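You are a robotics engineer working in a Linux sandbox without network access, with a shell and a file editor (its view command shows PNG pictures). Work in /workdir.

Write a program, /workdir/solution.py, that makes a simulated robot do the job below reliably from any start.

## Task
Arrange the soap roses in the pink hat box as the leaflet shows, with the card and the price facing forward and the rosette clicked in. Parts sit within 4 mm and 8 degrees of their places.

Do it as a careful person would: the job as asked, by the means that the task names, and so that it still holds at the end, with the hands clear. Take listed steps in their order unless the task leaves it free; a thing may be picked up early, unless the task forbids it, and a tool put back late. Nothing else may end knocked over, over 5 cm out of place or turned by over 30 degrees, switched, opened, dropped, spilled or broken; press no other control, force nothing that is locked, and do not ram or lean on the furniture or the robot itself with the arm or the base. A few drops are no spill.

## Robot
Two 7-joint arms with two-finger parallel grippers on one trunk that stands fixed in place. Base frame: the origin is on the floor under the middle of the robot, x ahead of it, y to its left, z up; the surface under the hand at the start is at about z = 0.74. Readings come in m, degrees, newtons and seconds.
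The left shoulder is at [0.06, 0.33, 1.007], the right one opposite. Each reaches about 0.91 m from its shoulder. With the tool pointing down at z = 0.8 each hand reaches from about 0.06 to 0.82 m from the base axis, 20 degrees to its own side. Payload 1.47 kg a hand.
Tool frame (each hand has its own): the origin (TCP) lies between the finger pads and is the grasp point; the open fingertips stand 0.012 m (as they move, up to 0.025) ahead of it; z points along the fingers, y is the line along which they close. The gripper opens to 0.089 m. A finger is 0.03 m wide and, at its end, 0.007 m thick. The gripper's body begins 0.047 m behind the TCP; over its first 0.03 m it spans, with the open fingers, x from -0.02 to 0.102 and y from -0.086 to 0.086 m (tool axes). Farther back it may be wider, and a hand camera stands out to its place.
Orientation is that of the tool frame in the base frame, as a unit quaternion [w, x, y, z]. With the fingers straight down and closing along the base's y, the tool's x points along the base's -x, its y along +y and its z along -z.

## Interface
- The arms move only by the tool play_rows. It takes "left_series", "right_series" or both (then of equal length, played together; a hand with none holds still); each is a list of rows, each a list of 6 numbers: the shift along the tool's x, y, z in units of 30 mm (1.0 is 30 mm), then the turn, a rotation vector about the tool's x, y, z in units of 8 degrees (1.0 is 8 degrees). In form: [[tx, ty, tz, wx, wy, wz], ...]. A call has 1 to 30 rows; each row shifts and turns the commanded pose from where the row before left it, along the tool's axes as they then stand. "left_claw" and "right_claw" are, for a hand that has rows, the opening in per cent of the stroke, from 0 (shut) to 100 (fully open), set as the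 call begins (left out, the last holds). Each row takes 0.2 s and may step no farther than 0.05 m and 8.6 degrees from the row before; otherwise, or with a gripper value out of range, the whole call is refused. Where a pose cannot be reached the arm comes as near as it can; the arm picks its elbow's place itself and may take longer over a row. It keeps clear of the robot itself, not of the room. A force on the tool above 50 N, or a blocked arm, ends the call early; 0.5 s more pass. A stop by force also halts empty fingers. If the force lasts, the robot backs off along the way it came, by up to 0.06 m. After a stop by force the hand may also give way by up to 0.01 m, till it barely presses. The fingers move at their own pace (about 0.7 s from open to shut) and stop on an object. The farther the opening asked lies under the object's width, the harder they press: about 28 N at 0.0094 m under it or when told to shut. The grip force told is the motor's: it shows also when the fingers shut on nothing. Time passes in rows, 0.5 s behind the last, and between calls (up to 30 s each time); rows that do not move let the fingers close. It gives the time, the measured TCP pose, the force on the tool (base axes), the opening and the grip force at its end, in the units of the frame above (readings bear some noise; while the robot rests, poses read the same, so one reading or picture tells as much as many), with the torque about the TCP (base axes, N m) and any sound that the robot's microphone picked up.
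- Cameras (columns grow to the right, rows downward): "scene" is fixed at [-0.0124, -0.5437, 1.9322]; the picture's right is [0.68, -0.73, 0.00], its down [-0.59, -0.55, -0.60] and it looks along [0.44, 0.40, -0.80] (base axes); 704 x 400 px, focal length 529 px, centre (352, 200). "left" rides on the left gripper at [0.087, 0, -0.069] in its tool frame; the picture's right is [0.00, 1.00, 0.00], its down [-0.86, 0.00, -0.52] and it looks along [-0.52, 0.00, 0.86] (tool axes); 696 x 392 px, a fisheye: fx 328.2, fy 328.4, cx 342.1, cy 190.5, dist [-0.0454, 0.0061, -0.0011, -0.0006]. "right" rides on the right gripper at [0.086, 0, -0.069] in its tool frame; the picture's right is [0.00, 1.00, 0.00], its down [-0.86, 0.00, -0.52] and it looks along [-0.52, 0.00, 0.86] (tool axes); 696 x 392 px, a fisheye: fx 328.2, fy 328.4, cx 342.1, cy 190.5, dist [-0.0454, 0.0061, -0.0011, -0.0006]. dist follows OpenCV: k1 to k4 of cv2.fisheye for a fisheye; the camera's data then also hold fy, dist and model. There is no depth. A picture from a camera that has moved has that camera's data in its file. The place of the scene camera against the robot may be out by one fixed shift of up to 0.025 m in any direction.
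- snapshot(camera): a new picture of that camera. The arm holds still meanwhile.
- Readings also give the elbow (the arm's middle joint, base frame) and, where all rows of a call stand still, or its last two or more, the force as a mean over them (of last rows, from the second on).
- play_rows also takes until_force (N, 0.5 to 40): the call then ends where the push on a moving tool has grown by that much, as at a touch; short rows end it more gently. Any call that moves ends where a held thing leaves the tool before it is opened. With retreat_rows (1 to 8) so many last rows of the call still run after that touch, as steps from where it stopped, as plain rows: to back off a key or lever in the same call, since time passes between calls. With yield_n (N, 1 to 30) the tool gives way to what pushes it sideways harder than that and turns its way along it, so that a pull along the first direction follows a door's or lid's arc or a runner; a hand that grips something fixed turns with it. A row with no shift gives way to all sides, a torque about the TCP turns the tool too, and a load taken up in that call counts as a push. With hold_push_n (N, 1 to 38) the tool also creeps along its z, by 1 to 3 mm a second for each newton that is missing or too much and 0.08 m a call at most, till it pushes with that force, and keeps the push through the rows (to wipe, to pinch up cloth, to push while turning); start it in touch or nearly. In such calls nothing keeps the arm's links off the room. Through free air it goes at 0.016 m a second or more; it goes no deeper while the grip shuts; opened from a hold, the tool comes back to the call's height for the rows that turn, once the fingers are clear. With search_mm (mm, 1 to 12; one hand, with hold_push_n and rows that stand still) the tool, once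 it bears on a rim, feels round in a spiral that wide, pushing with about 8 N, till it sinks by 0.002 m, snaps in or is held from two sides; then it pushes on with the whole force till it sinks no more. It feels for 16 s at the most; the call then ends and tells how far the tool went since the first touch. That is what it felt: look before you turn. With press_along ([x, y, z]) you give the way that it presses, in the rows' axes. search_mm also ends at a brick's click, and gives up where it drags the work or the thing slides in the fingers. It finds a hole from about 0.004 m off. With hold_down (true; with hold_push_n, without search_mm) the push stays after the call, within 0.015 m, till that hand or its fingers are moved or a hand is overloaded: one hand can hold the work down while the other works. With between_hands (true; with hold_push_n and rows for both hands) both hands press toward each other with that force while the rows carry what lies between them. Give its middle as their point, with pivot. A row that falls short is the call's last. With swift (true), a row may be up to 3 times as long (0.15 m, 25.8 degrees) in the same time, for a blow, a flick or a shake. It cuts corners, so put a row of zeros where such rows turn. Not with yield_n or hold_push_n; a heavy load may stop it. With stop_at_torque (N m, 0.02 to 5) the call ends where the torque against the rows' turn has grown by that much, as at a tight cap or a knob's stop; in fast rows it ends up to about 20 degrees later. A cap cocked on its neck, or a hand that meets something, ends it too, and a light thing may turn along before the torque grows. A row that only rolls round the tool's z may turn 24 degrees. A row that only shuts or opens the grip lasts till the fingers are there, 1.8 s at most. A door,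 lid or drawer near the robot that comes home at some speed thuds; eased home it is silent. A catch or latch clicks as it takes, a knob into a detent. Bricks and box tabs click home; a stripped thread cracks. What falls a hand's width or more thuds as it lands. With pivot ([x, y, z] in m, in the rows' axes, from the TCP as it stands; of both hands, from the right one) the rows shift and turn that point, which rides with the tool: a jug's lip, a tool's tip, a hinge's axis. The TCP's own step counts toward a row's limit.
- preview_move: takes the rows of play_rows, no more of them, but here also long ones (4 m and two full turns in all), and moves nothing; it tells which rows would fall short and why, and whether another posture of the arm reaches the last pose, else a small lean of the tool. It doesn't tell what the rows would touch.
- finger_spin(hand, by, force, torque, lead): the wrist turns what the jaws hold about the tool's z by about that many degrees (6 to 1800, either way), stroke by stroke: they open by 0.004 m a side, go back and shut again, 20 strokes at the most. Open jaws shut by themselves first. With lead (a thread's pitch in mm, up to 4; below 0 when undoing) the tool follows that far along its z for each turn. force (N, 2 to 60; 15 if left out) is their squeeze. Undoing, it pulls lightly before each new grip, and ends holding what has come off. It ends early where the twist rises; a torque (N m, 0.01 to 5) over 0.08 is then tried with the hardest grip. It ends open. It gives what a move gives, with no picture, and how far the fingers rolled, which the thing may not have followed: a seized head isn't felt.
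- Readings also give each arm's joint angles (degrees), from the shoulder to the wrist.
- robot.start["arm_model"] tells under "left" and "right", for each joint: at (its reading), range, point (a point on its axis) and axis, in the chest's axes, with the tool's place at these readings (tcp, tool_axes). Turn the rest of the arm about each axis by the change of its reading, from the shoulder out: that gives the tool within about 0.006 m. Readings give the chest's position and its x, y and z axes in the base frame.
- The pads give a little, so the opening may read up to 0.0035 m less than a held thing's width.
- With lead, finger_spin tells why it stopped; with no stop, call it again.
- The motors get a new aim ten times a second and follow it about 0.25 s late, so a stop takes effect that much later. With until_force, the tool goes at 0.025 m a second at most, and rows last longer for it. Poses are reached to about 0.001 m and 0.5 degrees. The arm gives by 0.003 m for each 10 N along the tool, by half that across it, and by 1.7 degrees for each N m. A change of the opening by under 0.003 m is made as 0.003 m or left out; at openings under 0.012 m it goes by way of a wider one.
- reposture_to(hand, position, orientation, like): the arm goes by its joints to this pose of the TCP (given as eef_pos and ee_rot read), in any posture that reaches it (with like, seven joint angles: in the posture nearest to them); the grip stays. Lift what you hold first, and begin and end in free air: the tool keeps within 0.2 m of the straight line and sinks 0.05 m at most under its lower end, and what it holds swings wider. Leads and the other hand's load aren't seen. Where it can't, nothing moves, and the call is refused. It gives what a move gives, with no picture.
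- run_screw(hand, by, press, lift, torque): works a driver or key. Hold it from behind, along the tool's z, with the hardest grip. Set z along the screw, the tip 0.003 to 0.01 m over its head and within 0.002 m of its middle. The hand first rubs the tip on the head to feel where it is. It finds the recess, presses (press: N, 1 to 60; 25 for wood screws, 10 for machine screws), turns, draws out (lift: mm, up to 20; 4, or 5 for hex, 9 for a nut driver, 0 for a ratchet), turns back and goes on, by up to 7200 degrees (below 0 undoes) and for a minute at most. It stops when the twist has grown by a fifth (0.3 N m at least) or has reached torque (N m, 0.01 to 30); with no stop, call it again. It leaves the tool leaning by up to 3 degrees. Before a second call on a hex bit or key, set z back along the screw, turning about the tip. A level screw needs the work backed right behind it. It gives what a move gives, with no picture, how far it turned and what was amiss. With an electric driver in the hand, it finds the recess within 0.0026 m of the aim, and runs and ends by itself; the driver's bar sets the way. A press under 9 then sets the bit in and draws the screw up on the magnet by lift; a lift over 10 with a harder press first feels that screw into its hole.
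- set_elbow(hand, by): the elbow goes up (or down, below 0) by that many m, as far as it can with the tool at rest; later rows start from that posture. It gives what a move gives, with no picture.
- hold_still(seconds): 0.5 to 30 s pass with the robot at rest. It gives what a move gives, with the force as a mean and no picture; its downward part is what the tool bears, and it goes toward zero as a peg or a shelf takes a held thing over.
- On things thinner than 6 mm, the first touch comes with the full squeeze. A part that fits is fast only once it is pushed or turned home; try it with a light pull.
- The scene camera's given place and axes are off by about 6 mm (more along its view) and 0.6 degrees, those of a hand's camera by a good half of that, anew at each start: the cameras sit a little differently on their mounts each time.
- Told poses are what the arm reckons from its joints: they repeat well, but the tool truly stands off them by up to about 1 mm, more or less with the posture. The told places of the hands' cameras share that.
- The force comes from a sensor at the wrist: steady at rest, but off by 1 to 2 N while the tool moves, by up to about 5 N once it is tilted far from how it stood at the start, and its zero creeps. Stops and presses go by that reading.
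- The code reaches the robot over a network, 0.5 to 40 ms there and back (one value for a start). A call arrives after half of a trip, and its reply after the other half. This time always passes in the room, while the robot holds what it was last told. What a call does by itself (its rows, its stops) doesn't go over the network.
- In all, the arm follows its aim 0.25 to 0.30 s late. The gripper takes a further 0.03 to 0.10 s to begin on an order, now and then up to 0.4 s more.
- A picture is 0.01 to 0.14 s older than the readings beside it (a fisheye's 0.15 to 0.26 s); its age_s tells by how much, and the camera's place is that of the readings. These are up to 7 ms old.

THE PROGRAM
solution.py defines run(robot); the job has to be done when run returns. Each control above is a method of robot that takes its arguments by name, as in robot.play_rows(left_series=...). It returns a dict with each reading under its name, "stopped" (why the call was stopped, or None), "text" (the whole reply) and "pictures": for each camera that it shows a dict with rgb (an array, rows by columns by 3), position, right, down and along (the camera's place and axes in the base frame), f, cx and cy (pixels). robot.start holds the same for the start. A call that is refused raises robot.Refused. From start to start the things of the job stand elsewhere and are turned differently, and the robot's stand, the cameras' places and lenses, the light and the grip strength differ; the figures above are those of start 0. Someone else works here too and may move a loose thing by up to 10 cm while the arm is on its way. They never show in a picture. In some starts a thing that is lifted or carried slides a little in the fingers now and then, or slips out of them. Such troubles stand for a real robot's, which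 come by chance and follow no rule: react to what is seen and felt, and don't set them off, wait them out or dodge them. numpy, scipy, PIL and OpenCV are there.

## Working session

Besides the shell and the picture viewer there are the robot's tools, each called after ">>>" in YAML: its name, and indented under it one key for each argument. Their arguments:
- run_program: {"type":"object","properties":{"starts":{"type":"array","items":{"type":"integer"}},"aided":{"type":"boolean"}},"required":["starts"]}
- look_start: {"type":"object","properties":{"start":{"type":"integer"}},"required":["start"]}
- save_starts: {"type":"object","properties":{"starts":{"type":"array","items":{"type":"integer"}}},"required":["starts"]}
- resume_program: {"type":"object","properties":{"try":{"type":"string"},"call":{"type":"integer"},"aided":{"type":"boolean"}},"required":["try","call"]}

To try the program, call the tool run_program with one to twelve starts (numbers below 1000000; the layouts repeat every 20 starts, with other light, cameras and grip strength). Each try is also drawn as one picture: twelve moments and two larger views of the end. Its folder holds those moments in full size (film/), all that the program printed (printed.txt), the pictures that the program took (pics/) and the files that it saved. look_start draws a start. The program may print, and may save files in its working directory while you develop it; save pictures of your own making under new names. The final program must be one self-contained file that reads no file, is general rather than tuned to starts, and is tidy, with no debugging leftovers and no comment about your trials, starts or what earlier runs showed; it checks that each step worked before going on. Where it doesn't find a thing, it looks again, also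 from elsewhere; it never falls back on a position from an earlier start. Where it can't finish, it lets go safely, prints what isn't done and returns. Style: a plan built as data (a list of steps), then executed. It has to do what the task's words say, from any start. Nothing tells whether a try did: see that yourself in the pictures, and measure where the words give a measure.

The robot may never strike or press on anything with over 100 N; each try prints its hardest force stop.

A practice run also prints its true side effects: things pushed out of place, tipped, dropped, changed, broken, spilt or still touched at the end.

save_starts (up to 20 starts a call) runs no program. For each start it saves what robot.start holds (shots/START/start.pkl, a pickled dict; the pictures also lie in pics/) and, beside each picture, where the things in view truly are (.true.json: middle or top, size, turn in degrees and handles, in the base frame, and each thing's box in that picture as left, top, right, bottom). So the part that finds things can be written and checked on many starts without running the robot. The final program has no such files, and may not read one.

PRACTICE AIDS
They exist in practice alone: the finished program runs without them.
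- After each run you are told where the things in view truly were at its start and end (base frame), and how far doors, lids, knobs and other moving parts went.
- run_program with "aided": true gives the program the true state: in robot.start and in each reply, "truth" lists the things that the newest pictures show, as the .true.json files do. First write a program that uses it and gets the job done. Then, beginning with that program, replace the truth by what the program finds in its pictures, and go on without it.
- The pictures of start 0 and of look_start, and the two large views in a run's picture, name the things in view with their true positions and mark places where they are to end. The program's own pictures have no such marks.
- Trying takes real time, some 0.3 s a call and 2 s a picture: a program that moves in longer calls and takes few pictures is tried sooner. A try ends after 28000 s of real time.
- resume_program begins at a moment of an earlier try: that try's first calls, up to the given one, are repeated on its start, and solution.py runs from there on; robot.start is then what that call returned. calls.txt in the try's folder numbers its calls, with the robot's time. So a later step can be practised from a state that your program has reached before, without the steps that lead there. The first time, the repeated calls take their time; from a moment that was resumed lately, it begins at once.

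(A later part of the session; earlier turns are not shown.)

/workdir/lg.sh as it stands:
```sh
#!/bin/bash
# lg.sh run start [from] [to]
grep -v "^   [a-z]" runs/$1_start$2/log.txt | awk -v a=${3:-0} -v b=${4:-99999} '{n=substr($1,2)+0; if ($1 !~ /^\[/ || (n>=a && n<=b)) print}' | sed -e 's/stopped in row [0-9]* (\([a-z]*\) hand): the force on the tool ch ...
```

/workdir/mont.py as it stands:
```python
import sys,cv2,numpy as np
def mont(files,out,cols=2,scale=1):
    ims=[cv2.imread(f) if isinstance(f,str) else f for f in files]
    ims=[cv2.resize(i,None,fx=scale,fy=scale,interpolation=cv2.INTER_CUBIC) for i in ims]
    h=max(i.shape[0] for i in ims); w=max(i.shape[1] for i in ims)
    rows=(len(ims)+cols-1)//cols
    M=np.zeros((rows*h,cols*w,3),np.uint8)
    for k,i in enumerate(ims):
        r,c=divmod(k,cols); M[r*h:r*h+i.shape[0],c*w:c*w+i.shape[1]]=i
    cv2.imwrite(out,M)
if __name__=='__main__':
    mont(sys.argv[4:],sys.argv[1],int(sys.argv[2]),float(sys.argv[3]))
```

>>> run_program:
  starts: [60,61,63,64,67,69]
  aided: true

```text
start 60: the program ran to its end; ended at 42 s after 28 calls; force stops 0; side effects: none; picture: runs/025_start60/film.png
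truly, at the start (base frame, m): pink hat box middle [0.616, 0.036, 0.781], turned -81.0 degrees; green foam riser middle [0.38, -0.041, 0.769], turned 19.0 degrees; pink soap rose middle [0.456, -0.395, 0.759], turned -27.0 degrees; cream soap rose middle [0.332, 0.179, 0.759], turned -52.0 degrees; pink soap rose middle [0.784, 0.373, 0.759], turned 36.0 degrees; cream soap rose middle [0.393, 0.387, 0.759], turned 89.0 degrees; pink soap rose middle [0.496, 0.207, 0.789], turned -91.0 degrees; cream soap rose middle [0.582, 0.447, 0.759], turned -171.0 degrees; pink soap rose middle [0.7, 0.337, 0.789], turned -91.0 degrees; cream soap rose middle [0.628, 0.203, 0.789], turned -91.0 degrees; pink soap rose middle [0.321, -0.188, 0.759], turned 44.0 degrees; cream soap rose middle [0.407, 0.305, 0.756], turned 159.0 degrees; red soap rose middle [0.564, 0.273, 0.789], turned -91.0 degrees; red soap rose middle [0.564, 0.339, 0.789], turned -91.0 degrees; red soap rose middle [0.563, 0.205, 0.789], turned -91.0 degrees; red soap rose middle [0.683, 0.446, 0.759], turned 169.0 degrees
truly, at the end (base frame, m): pink hat box middle [0.616, 0.036, 0.781], turned -81.0 degrees; green foam riser middle [0.38, -0.041, 0.769], turned 19.0 degrees; pink soap rose middle [0.456, -0.395, 0.759], turned -27.0 degrees; cream soap rose middle [0.332, 0.179, 0.759], turned -52.0 degrees; pink soap rose middle [0.784, 0.373, 0.759], turned 36.0 degrees; cream soap rose middle [0.393, 0.387, 0.759], turned 89.0 degrees; pink soap rose middle [0.496, 0.207, 0.789], turned -91.0 degrees; cream soap rose middle [0.582, 0.447, 0.759], turned -171.0 degrees; pink soap rose middle [0.7, 0.337, 0.789], turned -91.0 degrees; cream soap rose middle [0.628, 0.203, 0.789], turned -91.0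 degrees; pink soap rose middle [0.321, -0.188, 0.759], turned 44.0 degrees; cream soap rose middle [0.407, 0.305, 0.756], turned 159.0 degrees; red soap rose middle [0.564, 0.273, 0.789], turned -91.0 degrees; red soap rose middle [0.564, 0.339, 0.789], turned -91.0 degrees; red soap rose middle [0.563, 0.205, 0.789], turned -91.0 degrees; red soap rose middle [0.683, 0.446, 0.759], turned 169.0 degrees
22 look over the bench: the left arm was stopped on its way: stopped in row 10 (left hand): the arm was blocked (forearm on something outside); the commanded pose is now the measured one
26 look over the bench: the left arm was stopped on its way: stopped in row 3 (left hand): the arm was blocked; the commanded pose is now the measured one
28 not done: look over the bench
28 not done: turn the box to the front
28 not done: riser on the key
28 not done: cream rose in outer hole 6
28 not done: red rose in inner hole 2
28 not done: lean
28 end: sim 42 s, real 44 s, of it robot 43 s

start 61: the program ran to its end; ended at 40 s after 25 calls; force stops 0; side effects: none; picture: runs/025_start61/film.png
truly, at the start (base frame, m): pink hat box middle [0.604, 0.021, 0.781], turned -100.0 degrees; green foam riser middle [0.58, -0.187, 0.777], turned -90.0 degrees; pink soap rose middle [0.667, -0.217, 0.761], turned 167.0 degrees; cream soap rose middle [0.404, 0.026, 0.759], turned -28.0 degrees; pink soap rose middle [0.699, 0.274, 0.789], turned -90.0 degrees; cream soap rose middle [0.361, 0.423, 0.759], turned -52.0 degrees; pink soap rose middle [0.5, 0.208, 0.789], turned -90.0 degrees; cream soap rose middle [0.632, 0.274, 0.789], turned -90.0 degrees; pink soap rose middle [0.364, 0.163, 0.759], turned -161.0 degrees; cream soap rose middle [0.371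, 0.269, 0.759], turned 3.0 degrees; pink soap rose middle [0.759, -0.348, 0.759], turned 135.0 degrees; cream soap rose middle [0.792, 0.409, 0.759], turned -24.0 degrees; red soap rose middle [0.49, 0.471, 0.759], turned 124.0 degrees; red soap rose middle [0.565, 0.341, 0.789], turned -90.0 degrees; red soap rose middle [0.566, 0.208, 0.789], turned -90.0 degrees; red soap rose middle [0.701, 0.208, 0.789], turned -90.0 degrees
truly, at the end (base frame, m): pink hat box middle [0.604, 0.021, 0.781], turned -100.0 degrees; green foam riser middle [0.58, -0.187, 0.777], turned -90.0 degrees; pink soap rose middle [0.667, -0.217, 0.761], turned 167.0 degrees; cream soap rose middle [0.404, 0.026, 0.759], turned -28.0 degrees; pink soap rose middle [0.699, 0.274, 0.789], turned -90.0 degrees; cream soap rose middle [0.361, 0.423, 0.759], turned -52.0 degrees; pink soap rose middle [0.5, 0.208, 0.789], turned -90.0 degrees; cream soap rose middle [0.632, 0.274, 0.789], turned -90.0 degrees; pink soap rose middle [0.364, 0.163, 0.759], turned -161.0 degrees; cream soap rose middle [0.371, 0.269, 0.759], turned 3.0 degrees; pink soap rose middle [0.759, -0.348, 0.759], turned 135.0 degrees; cream soap rose middle [0.792, 0.409, 0.759], turned -24.0 degrees; red soap rose middle [0.49, 0.471, 0.759], turned 124.0 degrees; red soap rose middle [0.565, 0.341, 0.789], turned -90.0 degrees; red soap rose middle [0.566, 0.208, 0.789], turned -90.0 degrees; red soap rose middle [0.701, 0.208, 0.789], turned -90.0 degrees
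22 look over the bench: the left arm was stopped on its way: stopped in row 10 (left hand): the arm was blocked (forearm on something outside); the commanded pose is now the measured one
23 look over the bench: the left arm was stopped on its way: stopped in row 3 (left hand): the arm was blocked; the commanded pose is now the measured one
24 hands clear: the left arm was stopped on its way: stopped in row 1 (left hand): the arm was blocked; the commanded pose is now the measured one
25 hands clear: the left arm was stopped on its way: stopped in row 3 (left hand): the arm was blocked (forearm on something outside); the commanded pose is now the measured one
25 not done: look over the bench
25 not done: turn the box to the front
25 not done: riser on the key
25 not done: cream rose in outer hole 10
25 not done: red rose in inner hole 3
25 not done: lean
25 not done: hands clear
25 end: sim 40 s, real 43 s, of it robot 42 s

start 63: the program ran to its end; ended at 980 s after 473 calls; force stops 0; side effects: none; picture: runs/025_start63/film.png
truly, at the start (base frame, m): pink hat box middle [0.63, 0.039, 0.781], turned -79.0 degrees; green foam riser middle [0.568, -0.173, 0.777], turned -90.0 degrees; pink soap rose middle [0.553, -0.37, 0.759], turned -38.0 degrees; cream soap rose middle [0.5, 0.275, 0.789], turned -90.0 degrees; pink soap rose middle [0.699, 0.274, 0.789], turned -90.0 degrees; cream soap rose middle [0.374, 0.376, 0.759], turned 117.0 degrees; pink soap rose middle [0.379, 0.15, 0.759], turned -86.0 degrees; cream soap rose middle [0.791, 0.387, 0.759], turned 81.0 degrees; pink soap rose middle [0.64, 0.466, 0.759], turned 102.0 degrees; cream soap rose middle [0.632, 0.206, 0.789], turned -90.0 degrees; pink soap rose middle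 [0.443, -0.389, 0.759], turned -54.0 degrees; cream soap rose middle [0.633, 0.341, 0.789], turned -90.0 degrees; red soap rose middle [0.567, 0.275, 0.789], turned -90.0 degrees; red soap rose middle [0.508, 0.421, 0.759], turned 81.0 degrees; red soap rose middle [0.415, 0.015, 0.759], turned 55.0 degrees; red soap rose middle [0.701, 0.207, 0.789], turned -90.0 degrees
truly, at the end (base frame, m): pink hat box middle [0.629, 0.039, 0.781], turned -79.0 degrees; green foam riser middle [0.636, 0.041, 0.839], turned -82.0 degrees; pink soap rose middle [0.553, -0.37, 0.759], turned -38.0 degrees; cream soap rose middle [0.499, 0.275, 0.789], turned -90.0 degrees; pink soap rose middle [0.699, 0.273, 0.789], turned -90.0 degrees; cream soap rose middle [0.374, 0.376, 0.759], turned 117.0 degrees; pink soap rose middle [0.379, 0.15, 0.759], turned -86.0 degrees; cream soap rose middle [0.791, 0.387, 0.759], turned 81.0 degrees; pink soap rose middle [0.64, 0.466, 0.759], turned 102.0 degrees; cream soap rose middle [0.715, 0.055, 0.827], turned -73.0 degrees; pink soap rose middle [0.443, -0.389, 0.759], turned -54.0 degrees; cream soap rose middle [0.633, 0.341, 0.789], turned -90.0 degrees; red soap rose middle [0.566, 0.275, 0.789], turned -90.0 degrees; red soap rose middle [0.508, 0.421, 0.759], turned 81.0 degrees; red soap rose middle [0.415, 0.015, 0.759], turned 55.0 degrees; red soap rose middle [0.617, 0.077, 0.861], turned -117.0 degrees
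89 riser on the key: the riser is not where it was expected
473 end: sim 980 s, real 1010 s, of it robot 957 s

start 64: the program ran to its end; ended at 968 s after 427 calls; force stops 0; side effects: none; picture: runs/025_start64/film.png
truly, at the start (base frame, m): pink hat box middle [0.581, 0.042, 0.781], turned -86.0 degrees; green foam riser middle [0.393, -0.288, 0.769], turned -125.0 degrees; pink soap rose middle [0.404, -0.097, 0.759], turned -28.0 degrees; cream soap rose middle [0.324, 0.141, 0.759], turned -83.0 degrees; pink soap rose middle [0.644, 0.438, 0.759], turned 170.0 degrees; cream soap rose middle [0.5, 0.342, 0.789], turned -90.0 degrees; pink soap rose middle [0.41, 0.074, 0.759], turned -8.0 degrees; cream soap rose middle [0.555, 0.441, 0.759], turned -179.0 degrees; pink soap rose middle [0.792, 0.319, 0.759], turned 154.0 degrees; cream soap rose middle [0.632, 0.207, 0.789], turned -90.0 degrees; pink soap rose middle [0.632, -0.145, 0.767], turned 125.0 degrees; cream soap rose middle [0.633, 0.342, 0.789], turned -90.0 degrees; red soap rose middle [0.748, 0.429, 0.759], turned -50.0 degrees; red soap rose middle [0.565, 0.341, 0.789], turned -90.0 degrees; red soap rose middle [0.314, 0.24, 0.759], turned 75.0 degrees; red soap rose middle [0.459, 0.445, 0.759], turned -73.0 degrees
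truly, at the end (base frame, m): pink hat box middle [0.581, 0.041, 0.781], turned -86.0 degrees; green foam riser middle [0.588, 0.042, 0.839], turned -84.0 degrees; pink soap rose middle [0.404, -0.097, 0.759], turned -28.0 degrees; cream soap rose middle [0.324, 0.141, 0.759], turned -83.0 degrees; pink soap rose middle [0.644, 0.438, 0.759], turned 170.0 degrees; cream soap rose middle [0.5, 0.342, 0.789], turned -90.0 degrees; pink soap rose middle [0.41, 0.074, 0.759], turned -8.0 degrees; cream soap rose middle [0.555, 0.441, 0.759], turned -179.0 degrees; pink soap rose middle [0.792, 0.319, 0.759], turned 154.0 degrees; cream soap rose middle [0.526, -0.009, 0.827], turned -152.0 degrees; pink soap rose middle [0.632, -0.145, 0.767], turned 125.0 degrees; cream soap rose middle [0.633, 0.342, 0.789], turned -90.0 degrees; red soap rose middle [0.748, 0.429, 0.759], turned -50.0 degrees; red soap rose middle [0.575, 0.08, 0.861], turned -96.0 degrees; red soap rose middle [0.314, 0.24, 0.759], turned 75.0 degrees; red soap rose middle [0.459, 0.445, 0.759], turned -73.0 degrees
427 end: sim 968 s, real 1125 s, of it robot 1088 s

start 67: the program ran to its end; ended at 896 s after 421 calls; force stops 0; side effects: none; picture: runs/025_start67/film.png
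truly, at the start (base frame, m): pink hat box middle [0.611, 0.045, 0.781], turned -89.0 degrees; green foam riser middle [0.436, -0.13, 0.777], turned -92.0 degrees; pink soap rose middle [0.742, -0.35, 0.759], turned -75.0 degrees; cream soap rose middle [0.494, 0.263, 0.789], turned -90.0 degrees; pink soap rose middle [0.693, 0.263, 0.789], turned -90.0 degrees; cream soap rose middle [0.303, 0.069, 0.759], turned 93.0 degrees; pink soap rose middle [0.302, 0.212, 0.759], turned 150.0 degrees; cream soap rose middle [0.698, 0.472, 0.759], turned 61.0 degrees; pink soap rose middle [0.783, 0.286, 0.759], turned -173.0 degrees; cream soap rose middle [0.627, 0.196, 0.789], turned -90.0 degrees; pink soap rose middle [0.496, -0.368, 0.759], turned 43.0 degrees; cream soap rose middle [0.576, 0.421, 0.759], turned -148.0 degrees; red soap rose middle [0.561, 0.264, 0.789], turned -90.0 degrees; red soap rose middle [0.479, 0.408, 0.759], turned 93.0 degrees; red soap rose middle [0.428, 0.065, 0.759], turned 36.0 degrees; red soap rose middle [0.756, 0.375, 0.759], turned 147.0 degrees
truly, at the end (base frame, m): pink hat box middle [0.616, 0.041, 0.781], turned -86.0 degrees; green foam riser middle [0.622, 0.042, 0.839], turned -88.0 degrees; pink soap rose middle [0.742, -0.35, 0.759], turned -75.0 degrees; cream soap rose middle [0.494, 0.263, 0.789], turned -90.0 degrees; pink soap rose middle [0.693, 0.263, 0.789], turned -90.0 degrees; cream soap rose middle [0.303, 0.069, 0.759], turned 93.0 degrees; pink soap rose middle [0.302, 0.212, 0.759], turned 150.0 degrees; cream soap rose middle [0.698, 0.472, 0.759], turned 61.0 degrees; pink soap rose middle [0.783, 0.286, 0.759], turned -173.0 degrees; cream soap rose middle [0.558, 0.08, 0.827], turned -74.0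 degrees; pink soap rose middle [0.496, -0.368, 0.759], turned 43.0 degrees; cream soap rose middle [0.576, 0.421, 0.759], turned -148.0 degrees; red soap rose middle [0.584, 0.036, 0.861], turned -72.0 degrees; red soap rose middle [0.479, 0.408, 0.759], turned 93.0 degrees; red soap rose middle [0.428, 0.065, 0.759], turned 36.0 degrees; red soap rose middle [0.756, 0.375, 0.759], turned 147.0 degrees
421 end: sim 896 s, real 1012 s, of it robot 981 s

start 69: the program ran to its end; ended at 40 s after 25 calls; force stops 0; side effects: pressed on wallx+ with the arm or base; picture: runs/025_start69/film.png
truly, at the start (base frame, m): pink hat box middle [0.593, -0.02, 0.781], turned -85.0 degrees; green foam riser middle [0.449, -0.206, 0.776], turned -76.0 degrees; pink soap rose middle [0.522, -0.428, 0.759], turned 126.0 degrees; cream soap rose middle [0.5, 0.225, 0.789], turned -90.0 degrees; pink soap rose middle [0.783, 0.375, 0.759], turned 73.0 degrees; cream soap rose middle [0.439, 0.357, 0.753], turned 94.0 degrees; pink soap rose middle [0.377, -0.012, 0.759], turned -143.0 degrees; cream soap rose middle [0.556, 0.393, 0.756], turned 58.0 degrees; pink soap rose middle [0.802, 0.212, 0.759], turned 37.0 degrees; cream soap rose middle [0.632, 0.156, 0.789], turned -90.0 degrees; pink soap rose middle [0.826, -0.372, 0.759], turned -113.0 degrees; cream soap rose middle [0.686, 0.384, 0.759], turned -8.0 degrees; red soap rose middle [0.39, 0.079, 0.759], turned 133.0 degrees; red soap rose middle [0.397, 0.246, 0.759], turned 18.0 degrees; red soap rose middle [0.412, -0.106, 0.759], turned 90.0 degrees; red soap rose middle [0.701, 0.157, 0.789], turned -90.0 degrees
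truly, at the end (base frame, m): pink hat box middle [0.593, -0.02, 0.781], turned -85.0 degrees; green foam riser middle [0.449, -0.206, 0.776], turned -76.0 degrees; pink soap rose middle [0.522, -0.428, 0.759], turned 126.0 degrees; cream soap rose middle [0.5, 0.225, 0.789], turned -90.0 degrees; pink soap rose middle [0.783, 0.375, 0.759], turned 73.0 degrees; cream soap rose middle [0.439, 0.357, 0.753], turned 94.0 degrees; pink soap rose middle [0.377, -0.012, 0.759], turned -143.0 degrees; cream soap rose middle [0.556, 0.393, 0.756], turned 58.0 degrees; pink soap rose middle [0.802, 0.212, 0.759], turned 37.0 degrees; cream soap rose middle [0.632, 0.156, 0.789], turned -90.0 degrees; pink soap rose middle [0.826, -0.372, 0.759], turned -113.0 degrees; cream soap rose middle [0.686, 0.384, 0.759], turned -8.0 degrees; red soap rose middle [0.39, 0.079, 0.759], turned 133.0 degrees; red soap rose middle [0.397, 0.246, 0.759], turned 18.0 degrees; red soap rose middle [0.412, -0.106, 0.759], turned 90.0 degrees; red soap rose middle [0.701, 0.157, 0.789], turned -90.0 degrees
22 look over the bench: the left arm was stopped on its way: stopped in row 7 (left hand): the arm was blocked; the commanded pose is now the measured one
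23 look over the bench: the left arm was stopped on its way: stopped in row 2 (left hand): the arm was blocked (forearm on something outside); the commanded pose is now the measured one
24 hands clear: the left arm was stopped on its way: stopped in row 3 (left hand): the arm was blocked; the commanded pose is now the measured one
25 hands clear: the left arm was stopped on its way: stopped in row 2 (left hand): the arm was blocked (forearm on something outside); the commanded pose is now the measured one
25 not done: look over the bench
25 not done: turn the box to the front
25 not done: riser on the key
25 not done: pink rose in outer hole 3
25 not done: red rose in inner hole 2
25 not done: lean
25 not done: hands clear
25 end: sim 40 s, real 39 s, of it robot 38 s
```

```bash
cd /workdir; ./lg.sh 025 60 | head -20; ./lg.sh 025 69 | head; grep -h "swing off" runs/025_start6[347]/log.txt | cut -c1-200 | head -40; sed -n 18,26p runs/025_start60/calls.txt | cut -c1-300
```

```text
[22 34s 35r] stop: play_rows stopped in row 10 (left hand): the arm was blocked (forearm on something outside); the commanded pose is now the measured one None [-0.3, -0.1, -0.1] [-0.1, 0.1, 0.1]
[22 34s 35r] !! look over the bench: the left arm was stopped on its way: stopped in row 10 (left hand): the arm was blocked (forearm on something outside); the commanded pose is now the measured one
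[23 36s 36r] swing off left True [ 68. -25. -48. -4. -49. 20. 42.] elbow [ 0.01 0.24 -0.09] q [ 53. -60. -48. 141. -46. 77. 26.]
[26 38s 39r] stop: play_rows stopped in row 3 (left hand): the arm was blocked; the commanded pose is now the measured one None [0.0, -0.1, -0.6] [0.0, -0.1, 0.1]
[26 38s 39r] !! look over the bench: the left arm was stopped on its way: stopped in row 3 (left hand): the arm was blocked; the commanded pose is now the measured one
[27 40s 41r] swing off left True [ 70. -20. -36. -3. -32. 16. 42.] elbow [-0. 0.26 -0.08] q [ 45. -62. -36. 130. -32. 104. 18.]
[28 42s 44r] !! not done: look over the bench
[28 42s 44r] !! not done: turn the box to the front
[28 42s 44r] !! not done: riser on the key
[28 42s 44r] !! not done: cream rose in outer hole 6
[28 42s 44r] !! not done: red rose in inner hole 2
[28 42s 44r] !! not done: lean
[28 42s 44r] !! end: sim 42 s, real 44 s, of it robot 43 s
[22 34s 34r] stop: play_rows stopped in row 7 (left hand): the arm was blocked; the commanded pose is now the measured one None [0.1, -0.4, -0.2] [0.1, 0.1, -0.3]
[22 34s 34r] !! look over the bench: the left arm was stopped on its way: stopped in row 7 (left hand): the arm was blocked; the commanded pose is now the measured one
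[23 36s 36r] stop: play_rows stopped in row 2 (left hand): the arm was blocked (forearm on something outside); the commanded pose is now the measured one None [0.2, 0.1, 0.2] [0.1, -0.2, -0.2]
[23 36s 36r] !! look over the bench: the left arm was stopped on its way: stopped in row 2 (left hand): the arm was blocked (forearm on something outside); the commanded pose is now the measured one
[24 37s 36r] stop: play_rows stopped in row 3 (left hand): the arm was blocked; the commanded pose is now the measured one None [0.1, 0.0, 0.3] [0.3, 0.0, 0.0]
[24 37s 36r] !! hands clear: the left arm was stopped on its way: stopped in row 3 (left hand): the arm was blocked; the commanded pose is now the measured one
[25 40s 39r] stop: play_rows stopped in row 2 (left hand): the arm was blocked (forearm on something outside); the commanded pose is now the measured one None [0.2, 0.2, 0.2] [0.0, 0.6, 0.1]
[25 40s 39r] !! hands clear: the left arm was stopped on its way: stopped in row 2 (left hand): the arm was blocked (forearm on something outside); the commanded pose is now the measured one
[25 40s 39r] !! not done: look over the bench
[25 40s 39r] !! not done: turn the box to the front
[22 34s 34r]   swing off left True [ 61. -15. -34.  -2. -28.  11.  36.] elbow [-0.02  0.22 -0.06] q [ 37. -57. -34. 132. -28. 100.  12.]
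[78 140s 162r]   swing off left True [ 36.  -4. -22.  -1. -16.   3.  20.] elbow [-0.03  0.12 -0.02] q [ 11. -46. -22. 132. -16.  92.  -5.]
[110 181s 210r]   swing off left True [ 43.  -7. -26.  -1. -19.   5.  24.] elbow [-0.03  0.15 -0.03] q [ 18. -49. -26. 133. -19.  93.  -0.]
[158 260s 323r]   swing off right True [ 43.  -6. -27.  -2. -19.   5.  24.] elbow [-0.03 -0.15 -0.02] q [ 19. -48. -27. 132. -19.  93.  -1.]
[295 491s 605r]   swing off right True [ 53. -11. -30.  -1. -24.   8.  30.] elbow [-0.03 -0.19 -0.04] q [ 28. -53. -30. 132. -24.  96.   6.]
[22 34s 35r]   swing off left True [ 70. -20. -36.  -3. -32.  16.  43.] elbow [-0.    0.26 -0.08] q [ 46. -62. -36. 130. -32. 104.  18.]
[139 242s 303r]   swing off right True [-25.   6.  31.  -5. -30.  -6.  42.] elbow [-0.01  0.06  0.01] q [  33.  -17.  -13.  143. -168.    1.   58.]
[144 251s 316r]   swing off right True [ -97.   -2.   53.  -18. -146. -182.  130.] elbow [ 0.27  0.07 -0.02] q [-121.  -44.   53.  115. -146.  -94.  105.]
[177 308s 395r]   swing off right True [-102.   49.  116.   -3.  -28.   30.   13.] elbow [ 0.14 -0.09 -0.05] q [-53.  36. 116. 131. -79.  69. -81.]
[248 423s 542r]   swing off right True [ 70. -20. -36.  -3. -33.  15.  42.] elbow [-0.   -0.26 -0.08] q [ 45. -62. -36. 131. -33. 104.  18.]
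[22 34s 36r]   swing off left True [ 68. -19. -36.  -3. -32.  15.  41.] elbow [-0.01  0.25 -0.07] q [ 44. -61. -36. 131. -32. 103.  17.]
18 29.1 s play_rows
19 30.1 s hold_still
20 30.1 s snapshot
21 31.5 s play_rows
22 34.4 s play_rows
23 36.0 s play_rows
24 37.0 s hold_still
25 37.0 s snapshot
26 38.0 s play_rows
```

View /workdir/runs/025_start69/film.png

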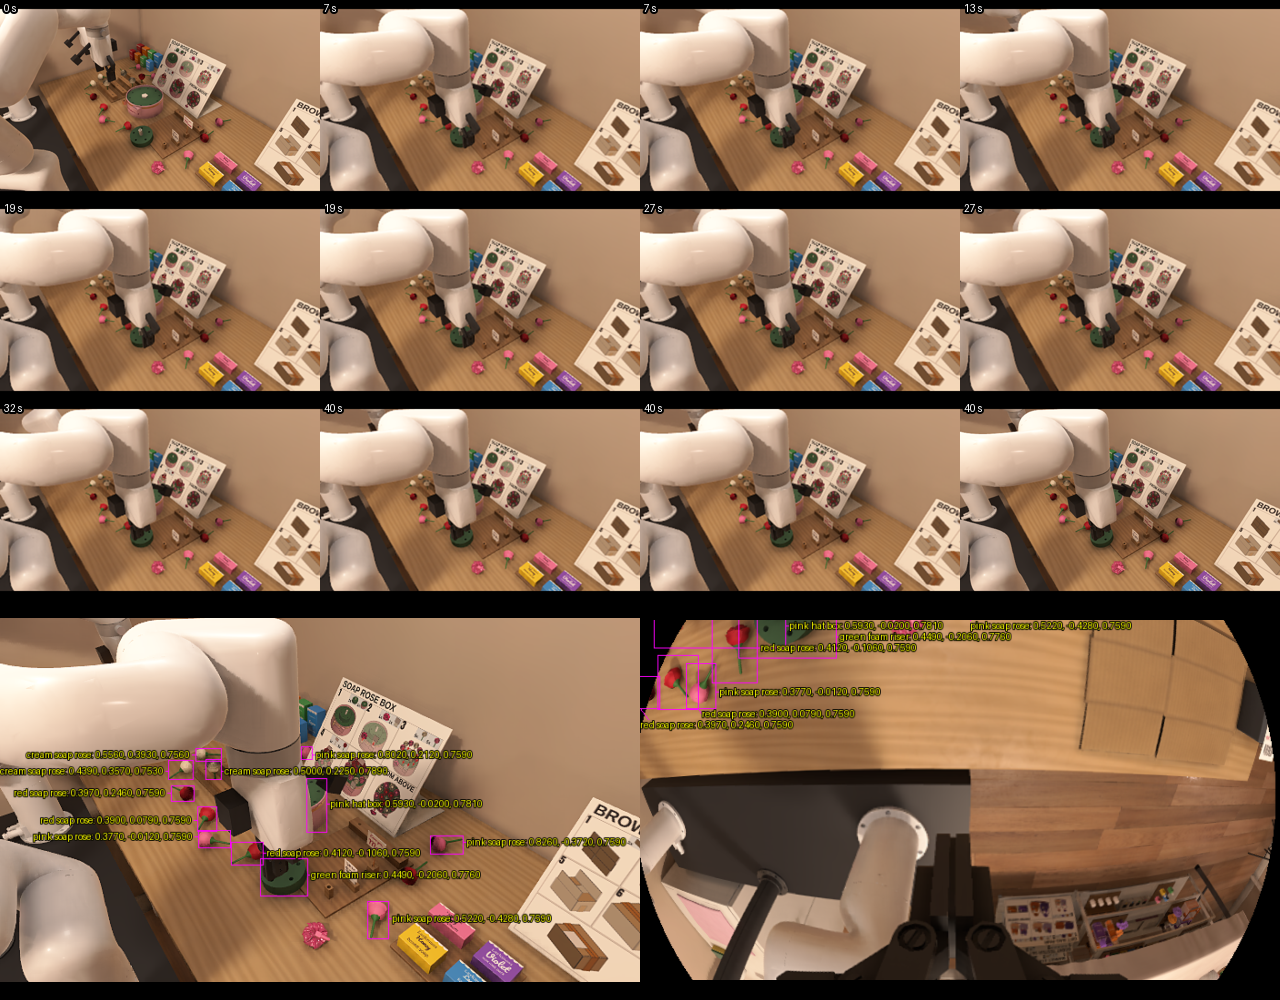

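```bash
cd /workdir && grep -n "def swing" -A42 src_v23/50_arm.py; grep -h "reposture" runs/02[0-4]*/log.txt | cut -c1-260 | head -20; ls runs/024_start0; head -30 runs/024_start0/printed.txt | cut -c1-250
```

```text
196:    def swing(self, goal, pose=None):
197-        """Goes by the joints, in pieces that keep near to a straight line."""
198-        q, poses = self.sweep(self.q, goal)
199-        way = poses[:, :3, 3]
200-        if norm(way - np.linspace(way[0], way[-1], len(way))).max() > 0.14 or way[:, 2].min() < min(way[[0, -1], 2]) - 0.035:
201-            self.swing(q[len(q) // 2])
202-            return self.swing(goal, pose)
203-        pose = poses[-1] if pose is None else pose
204-        x, y, z, w = Rotation.from_matrix(pose[:3, :3]).as_quat().tolist()
205-        stopped = self.note(self.robot.reposture_to(hand=self.name, position=pose[:3, 3].tolist(), orientation=[w, x, y, z],
206-                                                    like=np.degrees(goal).tolist()))
207-        self.settle_aim(pose, stopped)
208-        if stopped:
209-            raise Mishap(f'the {self.name} arm was stopped on its way: {stopped}')
210-
211-    def travel(self, move):
212-        """Takes the tool through free air to where the move begins."""
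213-        pose = move.poses[0]
214-        if norm(pose[:3, 3] - self.aim[:3, 3]) < 0.025 and apart(pose, self.aim) < 15 and abs(move.q[6] - self.q[6]) < 1:
215-            self.slide(pose)
216-            return
217-        for way in itertools.islice(self.routes(move.q), 5):
218-            start = self.q
219-            try:
220-                for q in way[:-1]:
221-                    self.swing(q)
222-                return self.swing(move.q, pose)
223-            except self.robot.Refused:
224-                if np.abs(self.q - start).max() > 0.02:
225-                    break
226-        self.barred.append(pose)
227-        raise NoWay(f'the {self.name} arm found no free way')
228-
229-    def attain(self, plan, purpose):
230-        """Goes to where the planned move begins; plans anew if there is no way to there."""
231-        for _ in range(4):
232-            if move := plan():
233-                with suppress(NoWay):
234-                    self.travel(move)
235-                    return move
236-        raise Mishap(f'the {self.name} hand has no room to {purpose}')
237-
238-    def go(self, pose):
[125 170s 214r] REFUSED reposture_to it found no way there; nothing moved {'hand': 'left', 'position': [0.37, 0.113, 0.951], 'orientation': [0.242, 0.664, -0.664, 0.242], 'like': [17.137, -24.391, -0.001, 151.11, 50.809, 52.425, -104.862]} [64.1, 33.9, -0.3, 1
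[127 171s 216r] REFUSED reposture_to it found no way there; nothing moved {'hand': 'left', 'position': [0.37, 0.113, 0.951], 'orientation': [0.242, 0.664, -0.664, 0.242], 'like': [17.137, -24.391, -0.001, 151.11, 50.809, 52.425, -104.862]} [62.7, 27.2, 1.8, 10
[339 486s 659r] REFUSED reposture_to it found no way there; nothing moved {'hand': 'left', 'position': [0.705, 0.02, 0.974], 'orientation': [0.053, 0.791, -0.605, 0.071], 'like': [23.055, 54.485, 0.0, 36.023, 7.903, 83.167, -52.291]} [51.5, -11.0, -0.2, 141.4,
[296 442s 444r] REFUSED reposture_to it found no way there; nothing moved {'hand': 'left', 'position': [0.66, 0.002, 0.975], 'orientation': [0.064, 0.727, -0.682, 0.035], 'like': [25.777, 47.985, 0.0, 46.141, 8.275, 84.311, -61.283]} [36.5, -7.4, 3.6, 133.9, 5
[3 6s 4r]   stop: reposture_to stopped (left hand): the arm was blocked; the commanded pose is now the measured one None [-0.3, -0.1, -0.2] [-0.1, -0.1, 0.1]
[4 8s 6r]   stop: reposture_to stopped (left hand): the arm was blocked; the commanded pose is now the measured one None [-0.1, 0.1, 0.1] [-0.1, -0.1, 0.0]
[5 9s 8r]   stop: reposture_to stopped (left hand): the arm was blocked; the commanded pose is now the measured one None [0.2, 0.2, 0.1] [-0.1, -0.1, 0.0]
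[566 832s 855r] REFUSED reposture_to it found no way there; nothing moved {'hand': 'right', 'position': [0.39, -0.108, 0.94], 'orientation': [0.242, -0.664, 0.664, 0.242], 'like': [17.441, -18.655, -0.0, 148.028, 52.538, 50.585, 72.66]} [-2.5, 60.4, 0.1, 51.6,
[368 538s 540r] REFUSED reposture_to it found no way there; nothing moved {'hand': 'right', 'position': [0.256, 0.225, 0.837], 'orientation': [0.298, 0.731, 0.608, 0.09], 'like': [82.555, 43.307, -0.001, 79.339, -32.958, 77.483, 16.185]} [25.1, 40.2, 1.2, 62.9
[369 538s 540r] REFUSED reposture_to it found no way there; nothing moved {'hand': 'right', 'position': [0.256, 0.225, 0.897], 'orientation': [0.298, 0.731, 0.608, 0.09], 'like': [82.89, 39.196, 0.088, 76.451, -32.234, 83.587, 12.69]} [25.1, 40.2, 1.2, 62.9, 2
[371 542s 542r] REFUSED reposture_to it found no way there; nothing moved {'hand': 'right', 'position': [0.256, 0.225, 0.837], 'orientation': [0.298, 0.731, 0.608, 0.09], 'like': [82.555, 43.307, -0.001, 79.339, -32.958, 77.483, 16.185]} [81.8, 36.4, 2.6, 68.2
[613 936s 955r]   stop: reposture_to stopped (right hand): the force on the tool passed its limit at 66 N (the readings are from after the stop); the commanded pose is now the measured one None [0.2, -0.3, -0.4] [0.0, -2.3, 0.8]
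[621 948s 975r] REFUSED reposture_to it found no way there; nothing moved {'hand': 'left', 'position': [0.593, 0.087, 0.998], 'orientation': [0.025, 0.993, 0.044, 0.11], 'like': [25.618, 11.996, -0.0, 100.567, -4.162, 54.993, 32.733]} [16.6, -32.6, 0.4, 121.5,
[623 950s 977r] REFUSED reposture_to it found no way there; nothing moved {'hand': 'left', 'position': [0.602, 0.089, 0.999], 'orientation': [-0.063, -0.039, 0.997, -0.032], 'like': [21.396, 29.105, 0.0, 71.562, 6.294, 84.591, -154.977]} [9.6, -35.5, -7.4, 123
[624 950s 977r] REFUSED reposture_to it found no way there; nothing moved {'hand': 'left', 'position': [0.595, 0.091, 0.998], 'orientation': [0.053, 0.879, -0.46, 0.111], 'like': [21.596, 12.153, 0.0, 100.394, 8.964, 55.644, -37.947]} [9.6, -35.5, -7.4, 123.0,
[625 950s 977r] REFUSED reposture_to it found no way there; nothing moved {'hand': 'left', 'position': [0.54, 0.116, 1.078], 'orientation': [0.053, 0.879, -0.46, 0.111], 'like': [21.273, -0.901, -0.251, 103.388, 8.243, 65.673, -36.842]} [9.6, -35.5, -7.4, 123.
[627 952s 979r] REFUSED reposture_to it found no way there; nothing moved {'hand': 'left', 'position': [0.595, 0.091, 0.998], 'orientation': [0.053, 0.879, -0.46, 0.111], 'like': [21.596, 12.153, 0.0, 100.394, 8.964, 55.644, -37.947]} [20.3, -11.1, -0.1, 101.1
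[104 140s 139r] REFUSED reposture_to it found no way there; nothing moved {'hand': 'left', 'position': [0.406, -0.245, 0.853], 'orientation': [0.326, 0.168, 0.917, -0.157], 'like': [58.241, 31.374, -0.038, 104.666, -76.141, 15.108, -72.3]} [68.9, 62.6, -2.1, 4
[132 180s 183r] REFUSED reposture_to it found no way there; nothing moved {'hand': 'right', 'position': [0.48, 0.103, 0.914], 'orientation': [0.003, 0.994, -0.06, 0.087], 'like': [48.434, 23.991, -0.0, 95.758, -9.843, 54.761, 60.694]} [35.1, -1.8, -0.3, 139.4,
[543 852s 859r]   stop: reposture_to stopped (right hand): the held thing left the tool; the commanded pose is now the measured one thud [-0.5, 0.6, 0.0] [0.1, 0.9, 0.3]
calls.txt
film
film.png
log.txt
pics
printed.txt
solution.py
truth.txt
left [ 21.   8.   3. 126.  79.  60. -78.] [  36.   49.    0.   45.   -8.   80. -145.]
 to a [0 0 0 0 0 0 0]
   1 [ 2  0 -3  0  3  0 -1]
   then b [ 2  0 -4  0  3  0 -1]
 rows rest (array([ 21,  -2, -14,   0,  -9,   1,  12]), 'err 0.8 0.3', 37, '8.5s')
 rows a (array([ 15,   0, -16,   0,   1,   2,   0]), 'err 0.5 0.0', 27, '6.0s')
 rows b (array([  7,   2, -16,  -1,  13,   1,  -5]), 'err 1.5 0.3', 27, '6.0s')
 rows rest (array([ 35,  -5, -22,  -1, -16,   3,  20]), 'err 1.2 0.3', 38, '8.7s')
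 rep rest [0 0 0 0 0 0 0]
left [ 24.  10.   4. 132.  99.  56.  41.] [  27.    3.    0.  123.    0.   54. -153.]
 to a [-1  0  1  0  0  0  0]
   1 [-6  0  7  0 -1  0  0]
   then b [-6  0  7  0 -1  0  0]
 rows rest (array([ 7,  0, -4,  0, -3,  0,  4]), 'err 0.3 0.2', 39, '9.0s')
 rows a (array([-12,   0,  13,   0,  -1,  -2,   0]), 'err 0.4 0.3', 31, '7.3s')
 rows b (array([-17,   0,  17,   0,  -1,   0,   1]), 'err 0.6 0.3', 58, '12.7s')
 rows rest (array([-8,  0,  5,  0,  4,  0, -4]), 'err 0.7 0.3', 39, '9.0s')
 rep rest [0 0 0 0 0 0 0]
left [ 52. -11.   0. 141.  70.  20.  25.] [ 23.  54.   0.  36.   8.  83. -52.]
 to a [-1  0  1  0  0  0  0]
   1 [ 1  1 -4 -1  4  1 -1]
   then b [ 1  1 -4 -1  4  1 -1]
 rows rest (array([ 18,  -2, -12,   0,  -8,   1,   9]), 'err 1.0 0.3', 30, '6.5s')
 rows a (array([-21,  -1,  19,   0,   4,   4,  -2]), 'err 0.8 0.2', 24, '5.4s')
 rows b (array([-1, -1,  4,  2, -3, -1,  1]), 'err 0.6 0.4', 32, '7.8s')
 rows rest (array([ 18,  -2, -12,   0,  -8,   1,  10]), 'err 1.7 0.4', 29, '6.4s')
 rep rest [0 0 0 0 0 0 0]
right [ 22.   8.   2. 125.  79.  61. 101.] [ 22.  30.   0.  64.   7.  78. -24.]
 to a [ 1  0 -1  0  0  0  0]
   1 [-1  0  2  0 -1  0  0]
```

```bash
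cd /workdir && for s in 63 64 67; do echo == $s; grep -h "LEAN" runs/025_start$s/log.txt | awk '{printf "%s:%s/%s/%s  ", $6,$8,$9,$12} END {print ""}'; done; grep -h -E "TEST|   d |tip moved" runs/025_start63/log.txt | cut -d']' -f2- | sed -e 's/est .*//' -e 's/  */ /g'
```

```text
== 63
16:105/2.5/7  36:38/3.1/7  56:56/2.9/7  76:72/3.9/8  96:105/2.5/7  116:134/2.9/7  136:125/1.9/7  156:154/3.7/8  176:-170/3.5/7  196:-141/4.5/7  216:-137/5.4/8  236:-126/5.2/8  256:-125/6.2/7  276:-98/6.5/8  296:-79/6.7/7  316:-55/4.8/7  336:-30/5.3/7  356:-17/4.4/7  
== 64
13:9/3.8/8  33:38/4.6/8  53:38/4.6/8  73:64/4.0/4  93:103/4.8/7  113:103/4.8/7  133:139/6.1/8  153:139/6.1/8  173:149/5.8/7  193:174/3.9/7  213:-125/3.1/7  233:-142/3.5/7  253:-107/3.0/7  273:-89/3.3/7  293:-80/2.4/7  313:-39/3.4/8  333:-5/3.4/7  353:-39/3.4/8  
== 67
10:129/10.3/7  30:125/4.6/7  50:119/5.5/7  70:109/5.0/8  90:134/3.9/7  110:143/4.7/7  130:159/5.1/7  150:171/5.9/8  170:164/7.0/7  190:-180/7.8/6  210:141/11.1/7  230:168/3.9/7  250:137/10.3/7  270:154/4.2/7  290:136/13.1/8  310:120/9.1/8  330:125/4.6/7  350:125/9.6/8  
 TEST cream off 1.5 way(from tool y) 248 lean 8.5 f0 [-0.1 -0.3 -0.2] w 0.0397
 d 1 df [-0.1 -0.2 0.3] res [ 0.3 -1.2 -0. ] ([0.714, 0.057, 0.851], 4) 
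 d -1 df [-0.3 0. 0.5] res [ 0.3 -1.1 -0.3] ([0.714, 0.057, 0.849], 4) 
 d -3 df [0.2 0. 0.8] res [ 0.7 -1.4 -0. ] ([0.715, 0.057, 0.847], 3) 
 d -5 df [ 0.8 -0.4 0.9] res [ 0.9 -1.4 0.3] ([0.715, 0.057, 0.845], 3) 
 d -7 df [ 0.5 -0.3 0.4] res [ 0.6 -1.2 -0.4] ([0.715, 0.057, 0.843], 3) 
 tip moved in tool [1.1 0.1 0.5]
 TEST cream off 3.5 way(from tool y) 83 lean 7.7 f0 [-0.5 -0.1 0.3] w 0.0397
 d 1 df [ 0.2 -0.1 -0.3] res [ 0.4 -1. -0.4] ([0.718, 0.055, 0.851], 3) 
 d -1 df [-0.5 -0.1 0.4] res [ 0.4 -1. 0.5] ([0.718, 0.055, 0.85], 3) 
 d -3 df [-0.9 0.2 1.4] res [-0. -0.9 1.1] ([0.718, 0.055, 0.848], 4) 
 d -5 df [-0.5 0.6 -0.3] res [-0. -1.4 -0. ] ([0.717, 0.055, 0.845], 4) 
 d -7 df [-0.1 0.2 -0.1] res [-0.1 -1.1 -0.3] ([0.717, 0.055, 0.843], 4) 
 tip moved in tool [-1.4 0.3 -0.8]
 TEST cream off 2.5 way(from tool y) 335 lean 9.2 f0 [-0.3 0.1 0.3] w 0.0397
 d 1 df [-0.3 -0.4 -0.5] res [-0.3 -0.2 0.8] ([0.713, 0.055, 0.852], 3) 
 d -1 df [ 0.3 -0.6 -0.4] res [-0.9 -0.2 0.1] ([0.713, 0.055, 0.849], 2) 
 d -3 df [ 0.4 -0.4 0.5] res [-0.8 -0.3 1.5] ([0.713, 0.055, 0.848], 2) 
 d -5 df [ 0.6 0.1 -0.4] res [-0.9 -0.1 0.9] ([0.713, 0.055, 0.846], 2) 
 d -7 df [1.3 0.4 0.1] res [-1.3 -0.4 1.2] ([0.713, 0.055, 0.844], 2) 
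 tip moved in tool [2.3 0.2 1. ]
 TEST red off 0.0 way(from tool y) 344 lean 7.4 f0 [-0.1 -0.2 0.4] w 0.04
 d 1 df [-0.1 0. -0.2] res [ 0.2 0.2 -0.4] ([0.616, 0.077, 0.879], 5) 
 d -1 df [-0.3 0.2 0. ] res [ 0.2 0.4 -0.5] ([0.616, 0.077, 0.877], 5) 
 d -3 df [0.1 0.3 0.1] res [0.1 0.4 0.1] ([0.616, 0.077, 0.875], 5) 
 d -5 df [ 0.5 -0.2 0.1] res [0.3 0.1 0. ] ([0.616, 0.077, 0.873], 5) 
 d -7 df [ 0.4 -0.3 -0.1] res [ 0.2 0. -0.2] ([0.616, 0.077, 0.871], 5) 
 tip moved in tool [ 0. 0.4 -0.2]
 TEST red off 6.0 way(from tool y) 39 lean 7.6 f0 [-0.2 -0.5 0.1] w 0.04
 d 1 df [0.3 0.3 0.5] res [-0.1 -0. 0.5] ([0.613, 0.071, 0.879], 6) 
 d -1 df [-0.4 0.5 2.3] res [-0.3 -0.2 1.3] ([0.613, 0.071, 0.879], 5) 
 d -3 df [-1.7 1. 8. ] res [-0.6 -0.1 1.6] ([0.612, 0.072, 0.878], 4) 
 tip moved in tool [-1.4 0.7 -1.1]
 TEST red off 3.5 way(from tool y) 148 lean 9.1 f0 [ 0.1 -0.2 0.4] w 0.04
 d 1 df [-0.2 0.1 -0.1] res [ 0.1 -0.9 -0.3] ([0.619, 0.076, 0.879], 5) 
 d -1 df [-0.2 0.1 0. ] res [ 0.2 -0.6 0.6] ([0.619, 0.076, 0.878], 5) 
 d -3 df [-0.2 0.1 0.2] res [ 0.2 -0.6 0.2] ([0.619, 0.076, 0.876], 5) 
 d -5 df [-0.3 -0.2 0.3] res [ 0. -0.8 -0.5] ([0.619, 0.076, 0.873], 5) 
 d -7 df [-0.2 0.2 0.4] res [ 0.3 -0.8 0.6] ([0.619, 0.076, 0.872], 5) 
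 tip moved in tool [-0.7 -0.2 -0.6]
```

```bash
cd /workdir && cat dv.py | head -70; grep -h -E "TEST|   d |tip moved" runs/025_start6[47]/log.txt | cut -d']' -f2- | sed -e 's/est .*//' -e 's/  */ /g' | awk '/TEST/{printf "\n%s %s way %s lean %s: ",$2,$4,$8,$10} /^ d /{gsub(/[][]/," "); printf "d%s fz=%s rz=%s; ",$2,$6,$10} /tip/{printf "%s",$0}'
```

```text
import pickle,glob,cv2,numpy as np,os
from mont import mont
np.set_printoptions(precision=4,suppress=True,linewidth=200)
def src(*names):
    return ''.join(open(f).read()+'\n\n' for f in sorted(glob.glob('/workdir/src/*.py')) if not names or os.path.basename(f)[:2] in names)
def log(s):
    return pickle.load(open(sorted(glob.glob(f'/workdir/runs/*_start{s}/log.pkl'))[-1],'rb'))
def bgr(rgb): return np.ascontiguousarray(rgb[:,:,::-1])
def truth(L):
    T={}
    for t in L['start']['truth']+[t for v in L['views'] for t in v['truth']]:
        if not any(k[0]==t['name'] and np.linalg.norm(np.array(k[1])-t['centre'])<0.005 for k in T): T[(t['name'],tuple(t['centre']))]=t
    return list(T.values())
def pics(L,G,tags=('survey','cal')):
    cams={h:G['Camera']() for h in ('left','right')}
    P=[]
    for v in L['views']:
        if v['tag'] in tags:
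            p=G['Picture'](v['pic'],cams[v['hand']],v['reading'][v['hand']+'_grip_width']); p.hand=v['hand']; p.tag=v['tag']; p.reading=v['reading']; P.append(p)
    for h in cams: G['learn_wood'](cams[h],[p for p in P if p.hand==h and p.tag=='survey'])
    return P,cams

COL=dict(wood=(40,60,80),stem=(0,255,0),foam=(0,110,0),cream=(255,255,255),pink=(255,0,255),red=(0,0,255),box=(200,150,200))
def classes(p):
    o=sum(p.map(k)[...,None]*np.array(c) for k,c in COL.items())+(1-p.seen)[...,None]*(bgr(p.rgb)*1.5+[60,0,0])
    return np.clip(o,0,255).astype(np.uint8)
def calibrated(s,G,tags=('survey','cal')):
    L=log(s); P,cams=pics(L,G,tags); e,box,ris=pickle.load(open('/workdir/cal.pkl','rb'))[s]
    for h,c in cams.items(): c.error=e[h]; c.offset=G['nudged'](np.eye(4),e[h])
    return L,P,box,ris
def overlay(S,pose,scale=1):
    out=[]
    for p in S.patches:
        im=bgr(p.picture.read(p.picture.rgb,p.points)); g=np.clip(p.gain[0]*127+128,0,255).astype(np.uint8)
        for im in (np.clip(im*1.3,0,255).astype(np.uint8),cv2.cvtColor(g,cv2.COLOR_GRAY2BGR)):
            im=cv2.resize(im,None,fx=scale,fy=scale,interpolation=cv2.INTER_CUBIC)
            for coat,col in list(zip(S.coats,((255,255,0),(0,255,255),(255,0,0))))[::-1]:
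                for b in coat.bodies:
                    cv2.polylines(im,[cv2.convexHull(np.round(((p.project(pose[None],b)[0]+.5)*scale-.5)*16).astype(np.int32))],True,col,1,cv2.LINE_AA,4)
            out.append(im)
    return out
def kept(f,G):
    d=pickle.load(open(f,'rb')); P=[]
    for k in d['pics']:
        p=object.__new__(G['Picture']); p.__dict__.update({a:b for a,b in k.items() if a not in('png','offset','wood')})
        p.rgb=cv2.imdecode(k['png'],1); p.maps={}; p.camera=G['Camera'](); p.camera.offset=k['offset']; p.camera.wood=k['wood']; P.append(p)
    return P,d['pose'],d['start']
def sheet(rows,name='v/a.png'):
    rows=[np.hstack([cv2.copyMakeBorder(i,0,max(j.shape[0] for j in r)-i.shape[0],0,0,0) for i in r]) for r in rows]
    w=max(r.shape[1] for r in rows); cv2.imwrite(name,np.vstack([cv2.copyMakeBorder(r,0,0,0,w-r.shape[1],0) for r in rows]))
def shot(f,G,cam,opening=0.04):
    import json
    d=json.load(open(f[:-4]+'.json')); d['rgb']=bgr(cv2.imread(f)); return G['Picture'](d,cam,opening)

cream 1.5 way 140 lean 1.3: d1 fz=0. rz=1.4; d-1 fz=0. rz=1.3; d-3 fz=0.4 rz=1.2; d-5 fz=0. rz=0.6; d-7 fz=0.5 rz=0.7;  tip moved in tool [-1.6 -0.5 2.2]
cream 6.0 way 298 lean 2.9: d1 fz=-0.1 rz=1.1; d-1 fz=0.1 rz=0.9; d-3 fz=3.3 rz=2.6; d-5 fz=6.5 rz=3.2; d-7 fz=3.2 rz=4.8;  tip moved in tool [-1.2 -1.6 -4.2]
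cream 0.0 way 134 lean 3.1: d1 fz=0.2 rz=-0.9; d-1 fz=0. rz=-0.8; d-3 fz=0.3 rz=-0.9; d-5 fz=-0.1 rz=-0.9; d-7 fz=0. rz=-0.7;  tip moved in tool [0.1 0.5 2.5]
red 0.0 way 309 lean 7.2: d1 fz=0.2 rz=-0.1; d-1 fz=0.1 rz=0.2; d-3 fz=0.1 rz=-0.4; d-5 fz=0. rz=0.1; d-7 fz=-0.2 rz=-0.5;  tip moved in tool [ 0.1 -0.3 -0.2]
red 2.5 way 341 lean 7.2: d1 fz=0.1 rz=0.6; d-1 fz=0.3 rz=0.6; d-3 fz=2.2 rz=0.6; d-5 fz=0.2 rz=-0.9; d-7 fz=0.3 rz=0.5;  tip moved in tool [-1.1 -0.3 -0. ]
red 1.5 way 77 lean 7.2: d1 fz=-0.4 rz=0.6; d-1 fz=-0.1 rz=0.6; d-3 fz=0.3 rz=0.7; d-5 fz=-0.1 rz=0.3; d-7 fz=-0.3 rz=-0.1;  tip moved in tool [-2.6 0.3 -0.1]
cream 0.0 way 126 lean 7.2: d1 fz=0.2 rz=0.3; d-1 fz=0.2 rz=-0.1; d-3 fz=0.2 rz=-0.3; d-5 fz=0.3 rz=-0.4; d-7 fz=0.3 rz=-0.4;  tip moved in tool [-0.1 1.2 -0.8]
cream 3.5 way 316 lean 6.4: d1 fz=0.6 rz=-0.2; d-1 fz=4. rz=1.6; d-3 fz=0.1 rz=-0.5; d-5 fz=-0.1 rz=-0.4; d-7 fz=0. rz=-0.9;  tip moved in tool [ 1.7 -1.2 -0.3]
cream 2.5 way 235 lean 7.8: d1 fz=0.2 rz=0.1; d-1 fz=0.5 rz=0.3; d-3 fz=2.1 rz=0.9; d-5 fz=3.4 rz=1.6; d-7 fz=0.7 rz=-0.2;  tip moved in tool [ 1.8 -0.1 -0.3]
red 0.0 way 72 lean 6.7: d1 fz=0.1 rz=0.1; d-1 fz=0. rz=-0.; d-3 fz=0.2 rz=-0.4; d-5 fz=0. rz=-0.; d-7 fz=0. rz=-0.2;  tip moved in tool [-0.7 0.3 -0.3]
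red 3.5 way 284 lean 6.2: d1 fz=0. rz=-0.3; d-1 fz=-0.1 rz=-0.2; d-3 fz=0.5 rz=-0.6; d-5 fz=-0.2 rz=-0.8; d-7 fz=0. rz=-0.7;  tip moved in tool [ 1.6 -0.2 -0.5]
red 2.5 way 31 lean 6.8: d1 fz=-0.1 rz=-0.5; d-1 fz=-0.1 rz=-0.8; d-3 fz=0.1 rz=-0.8; d-5 fz=0. rz=-0.9; d-7 fz=-0.3 rz=-1.1;  tip moved in tool [-0.3 0.2 0.7]
```

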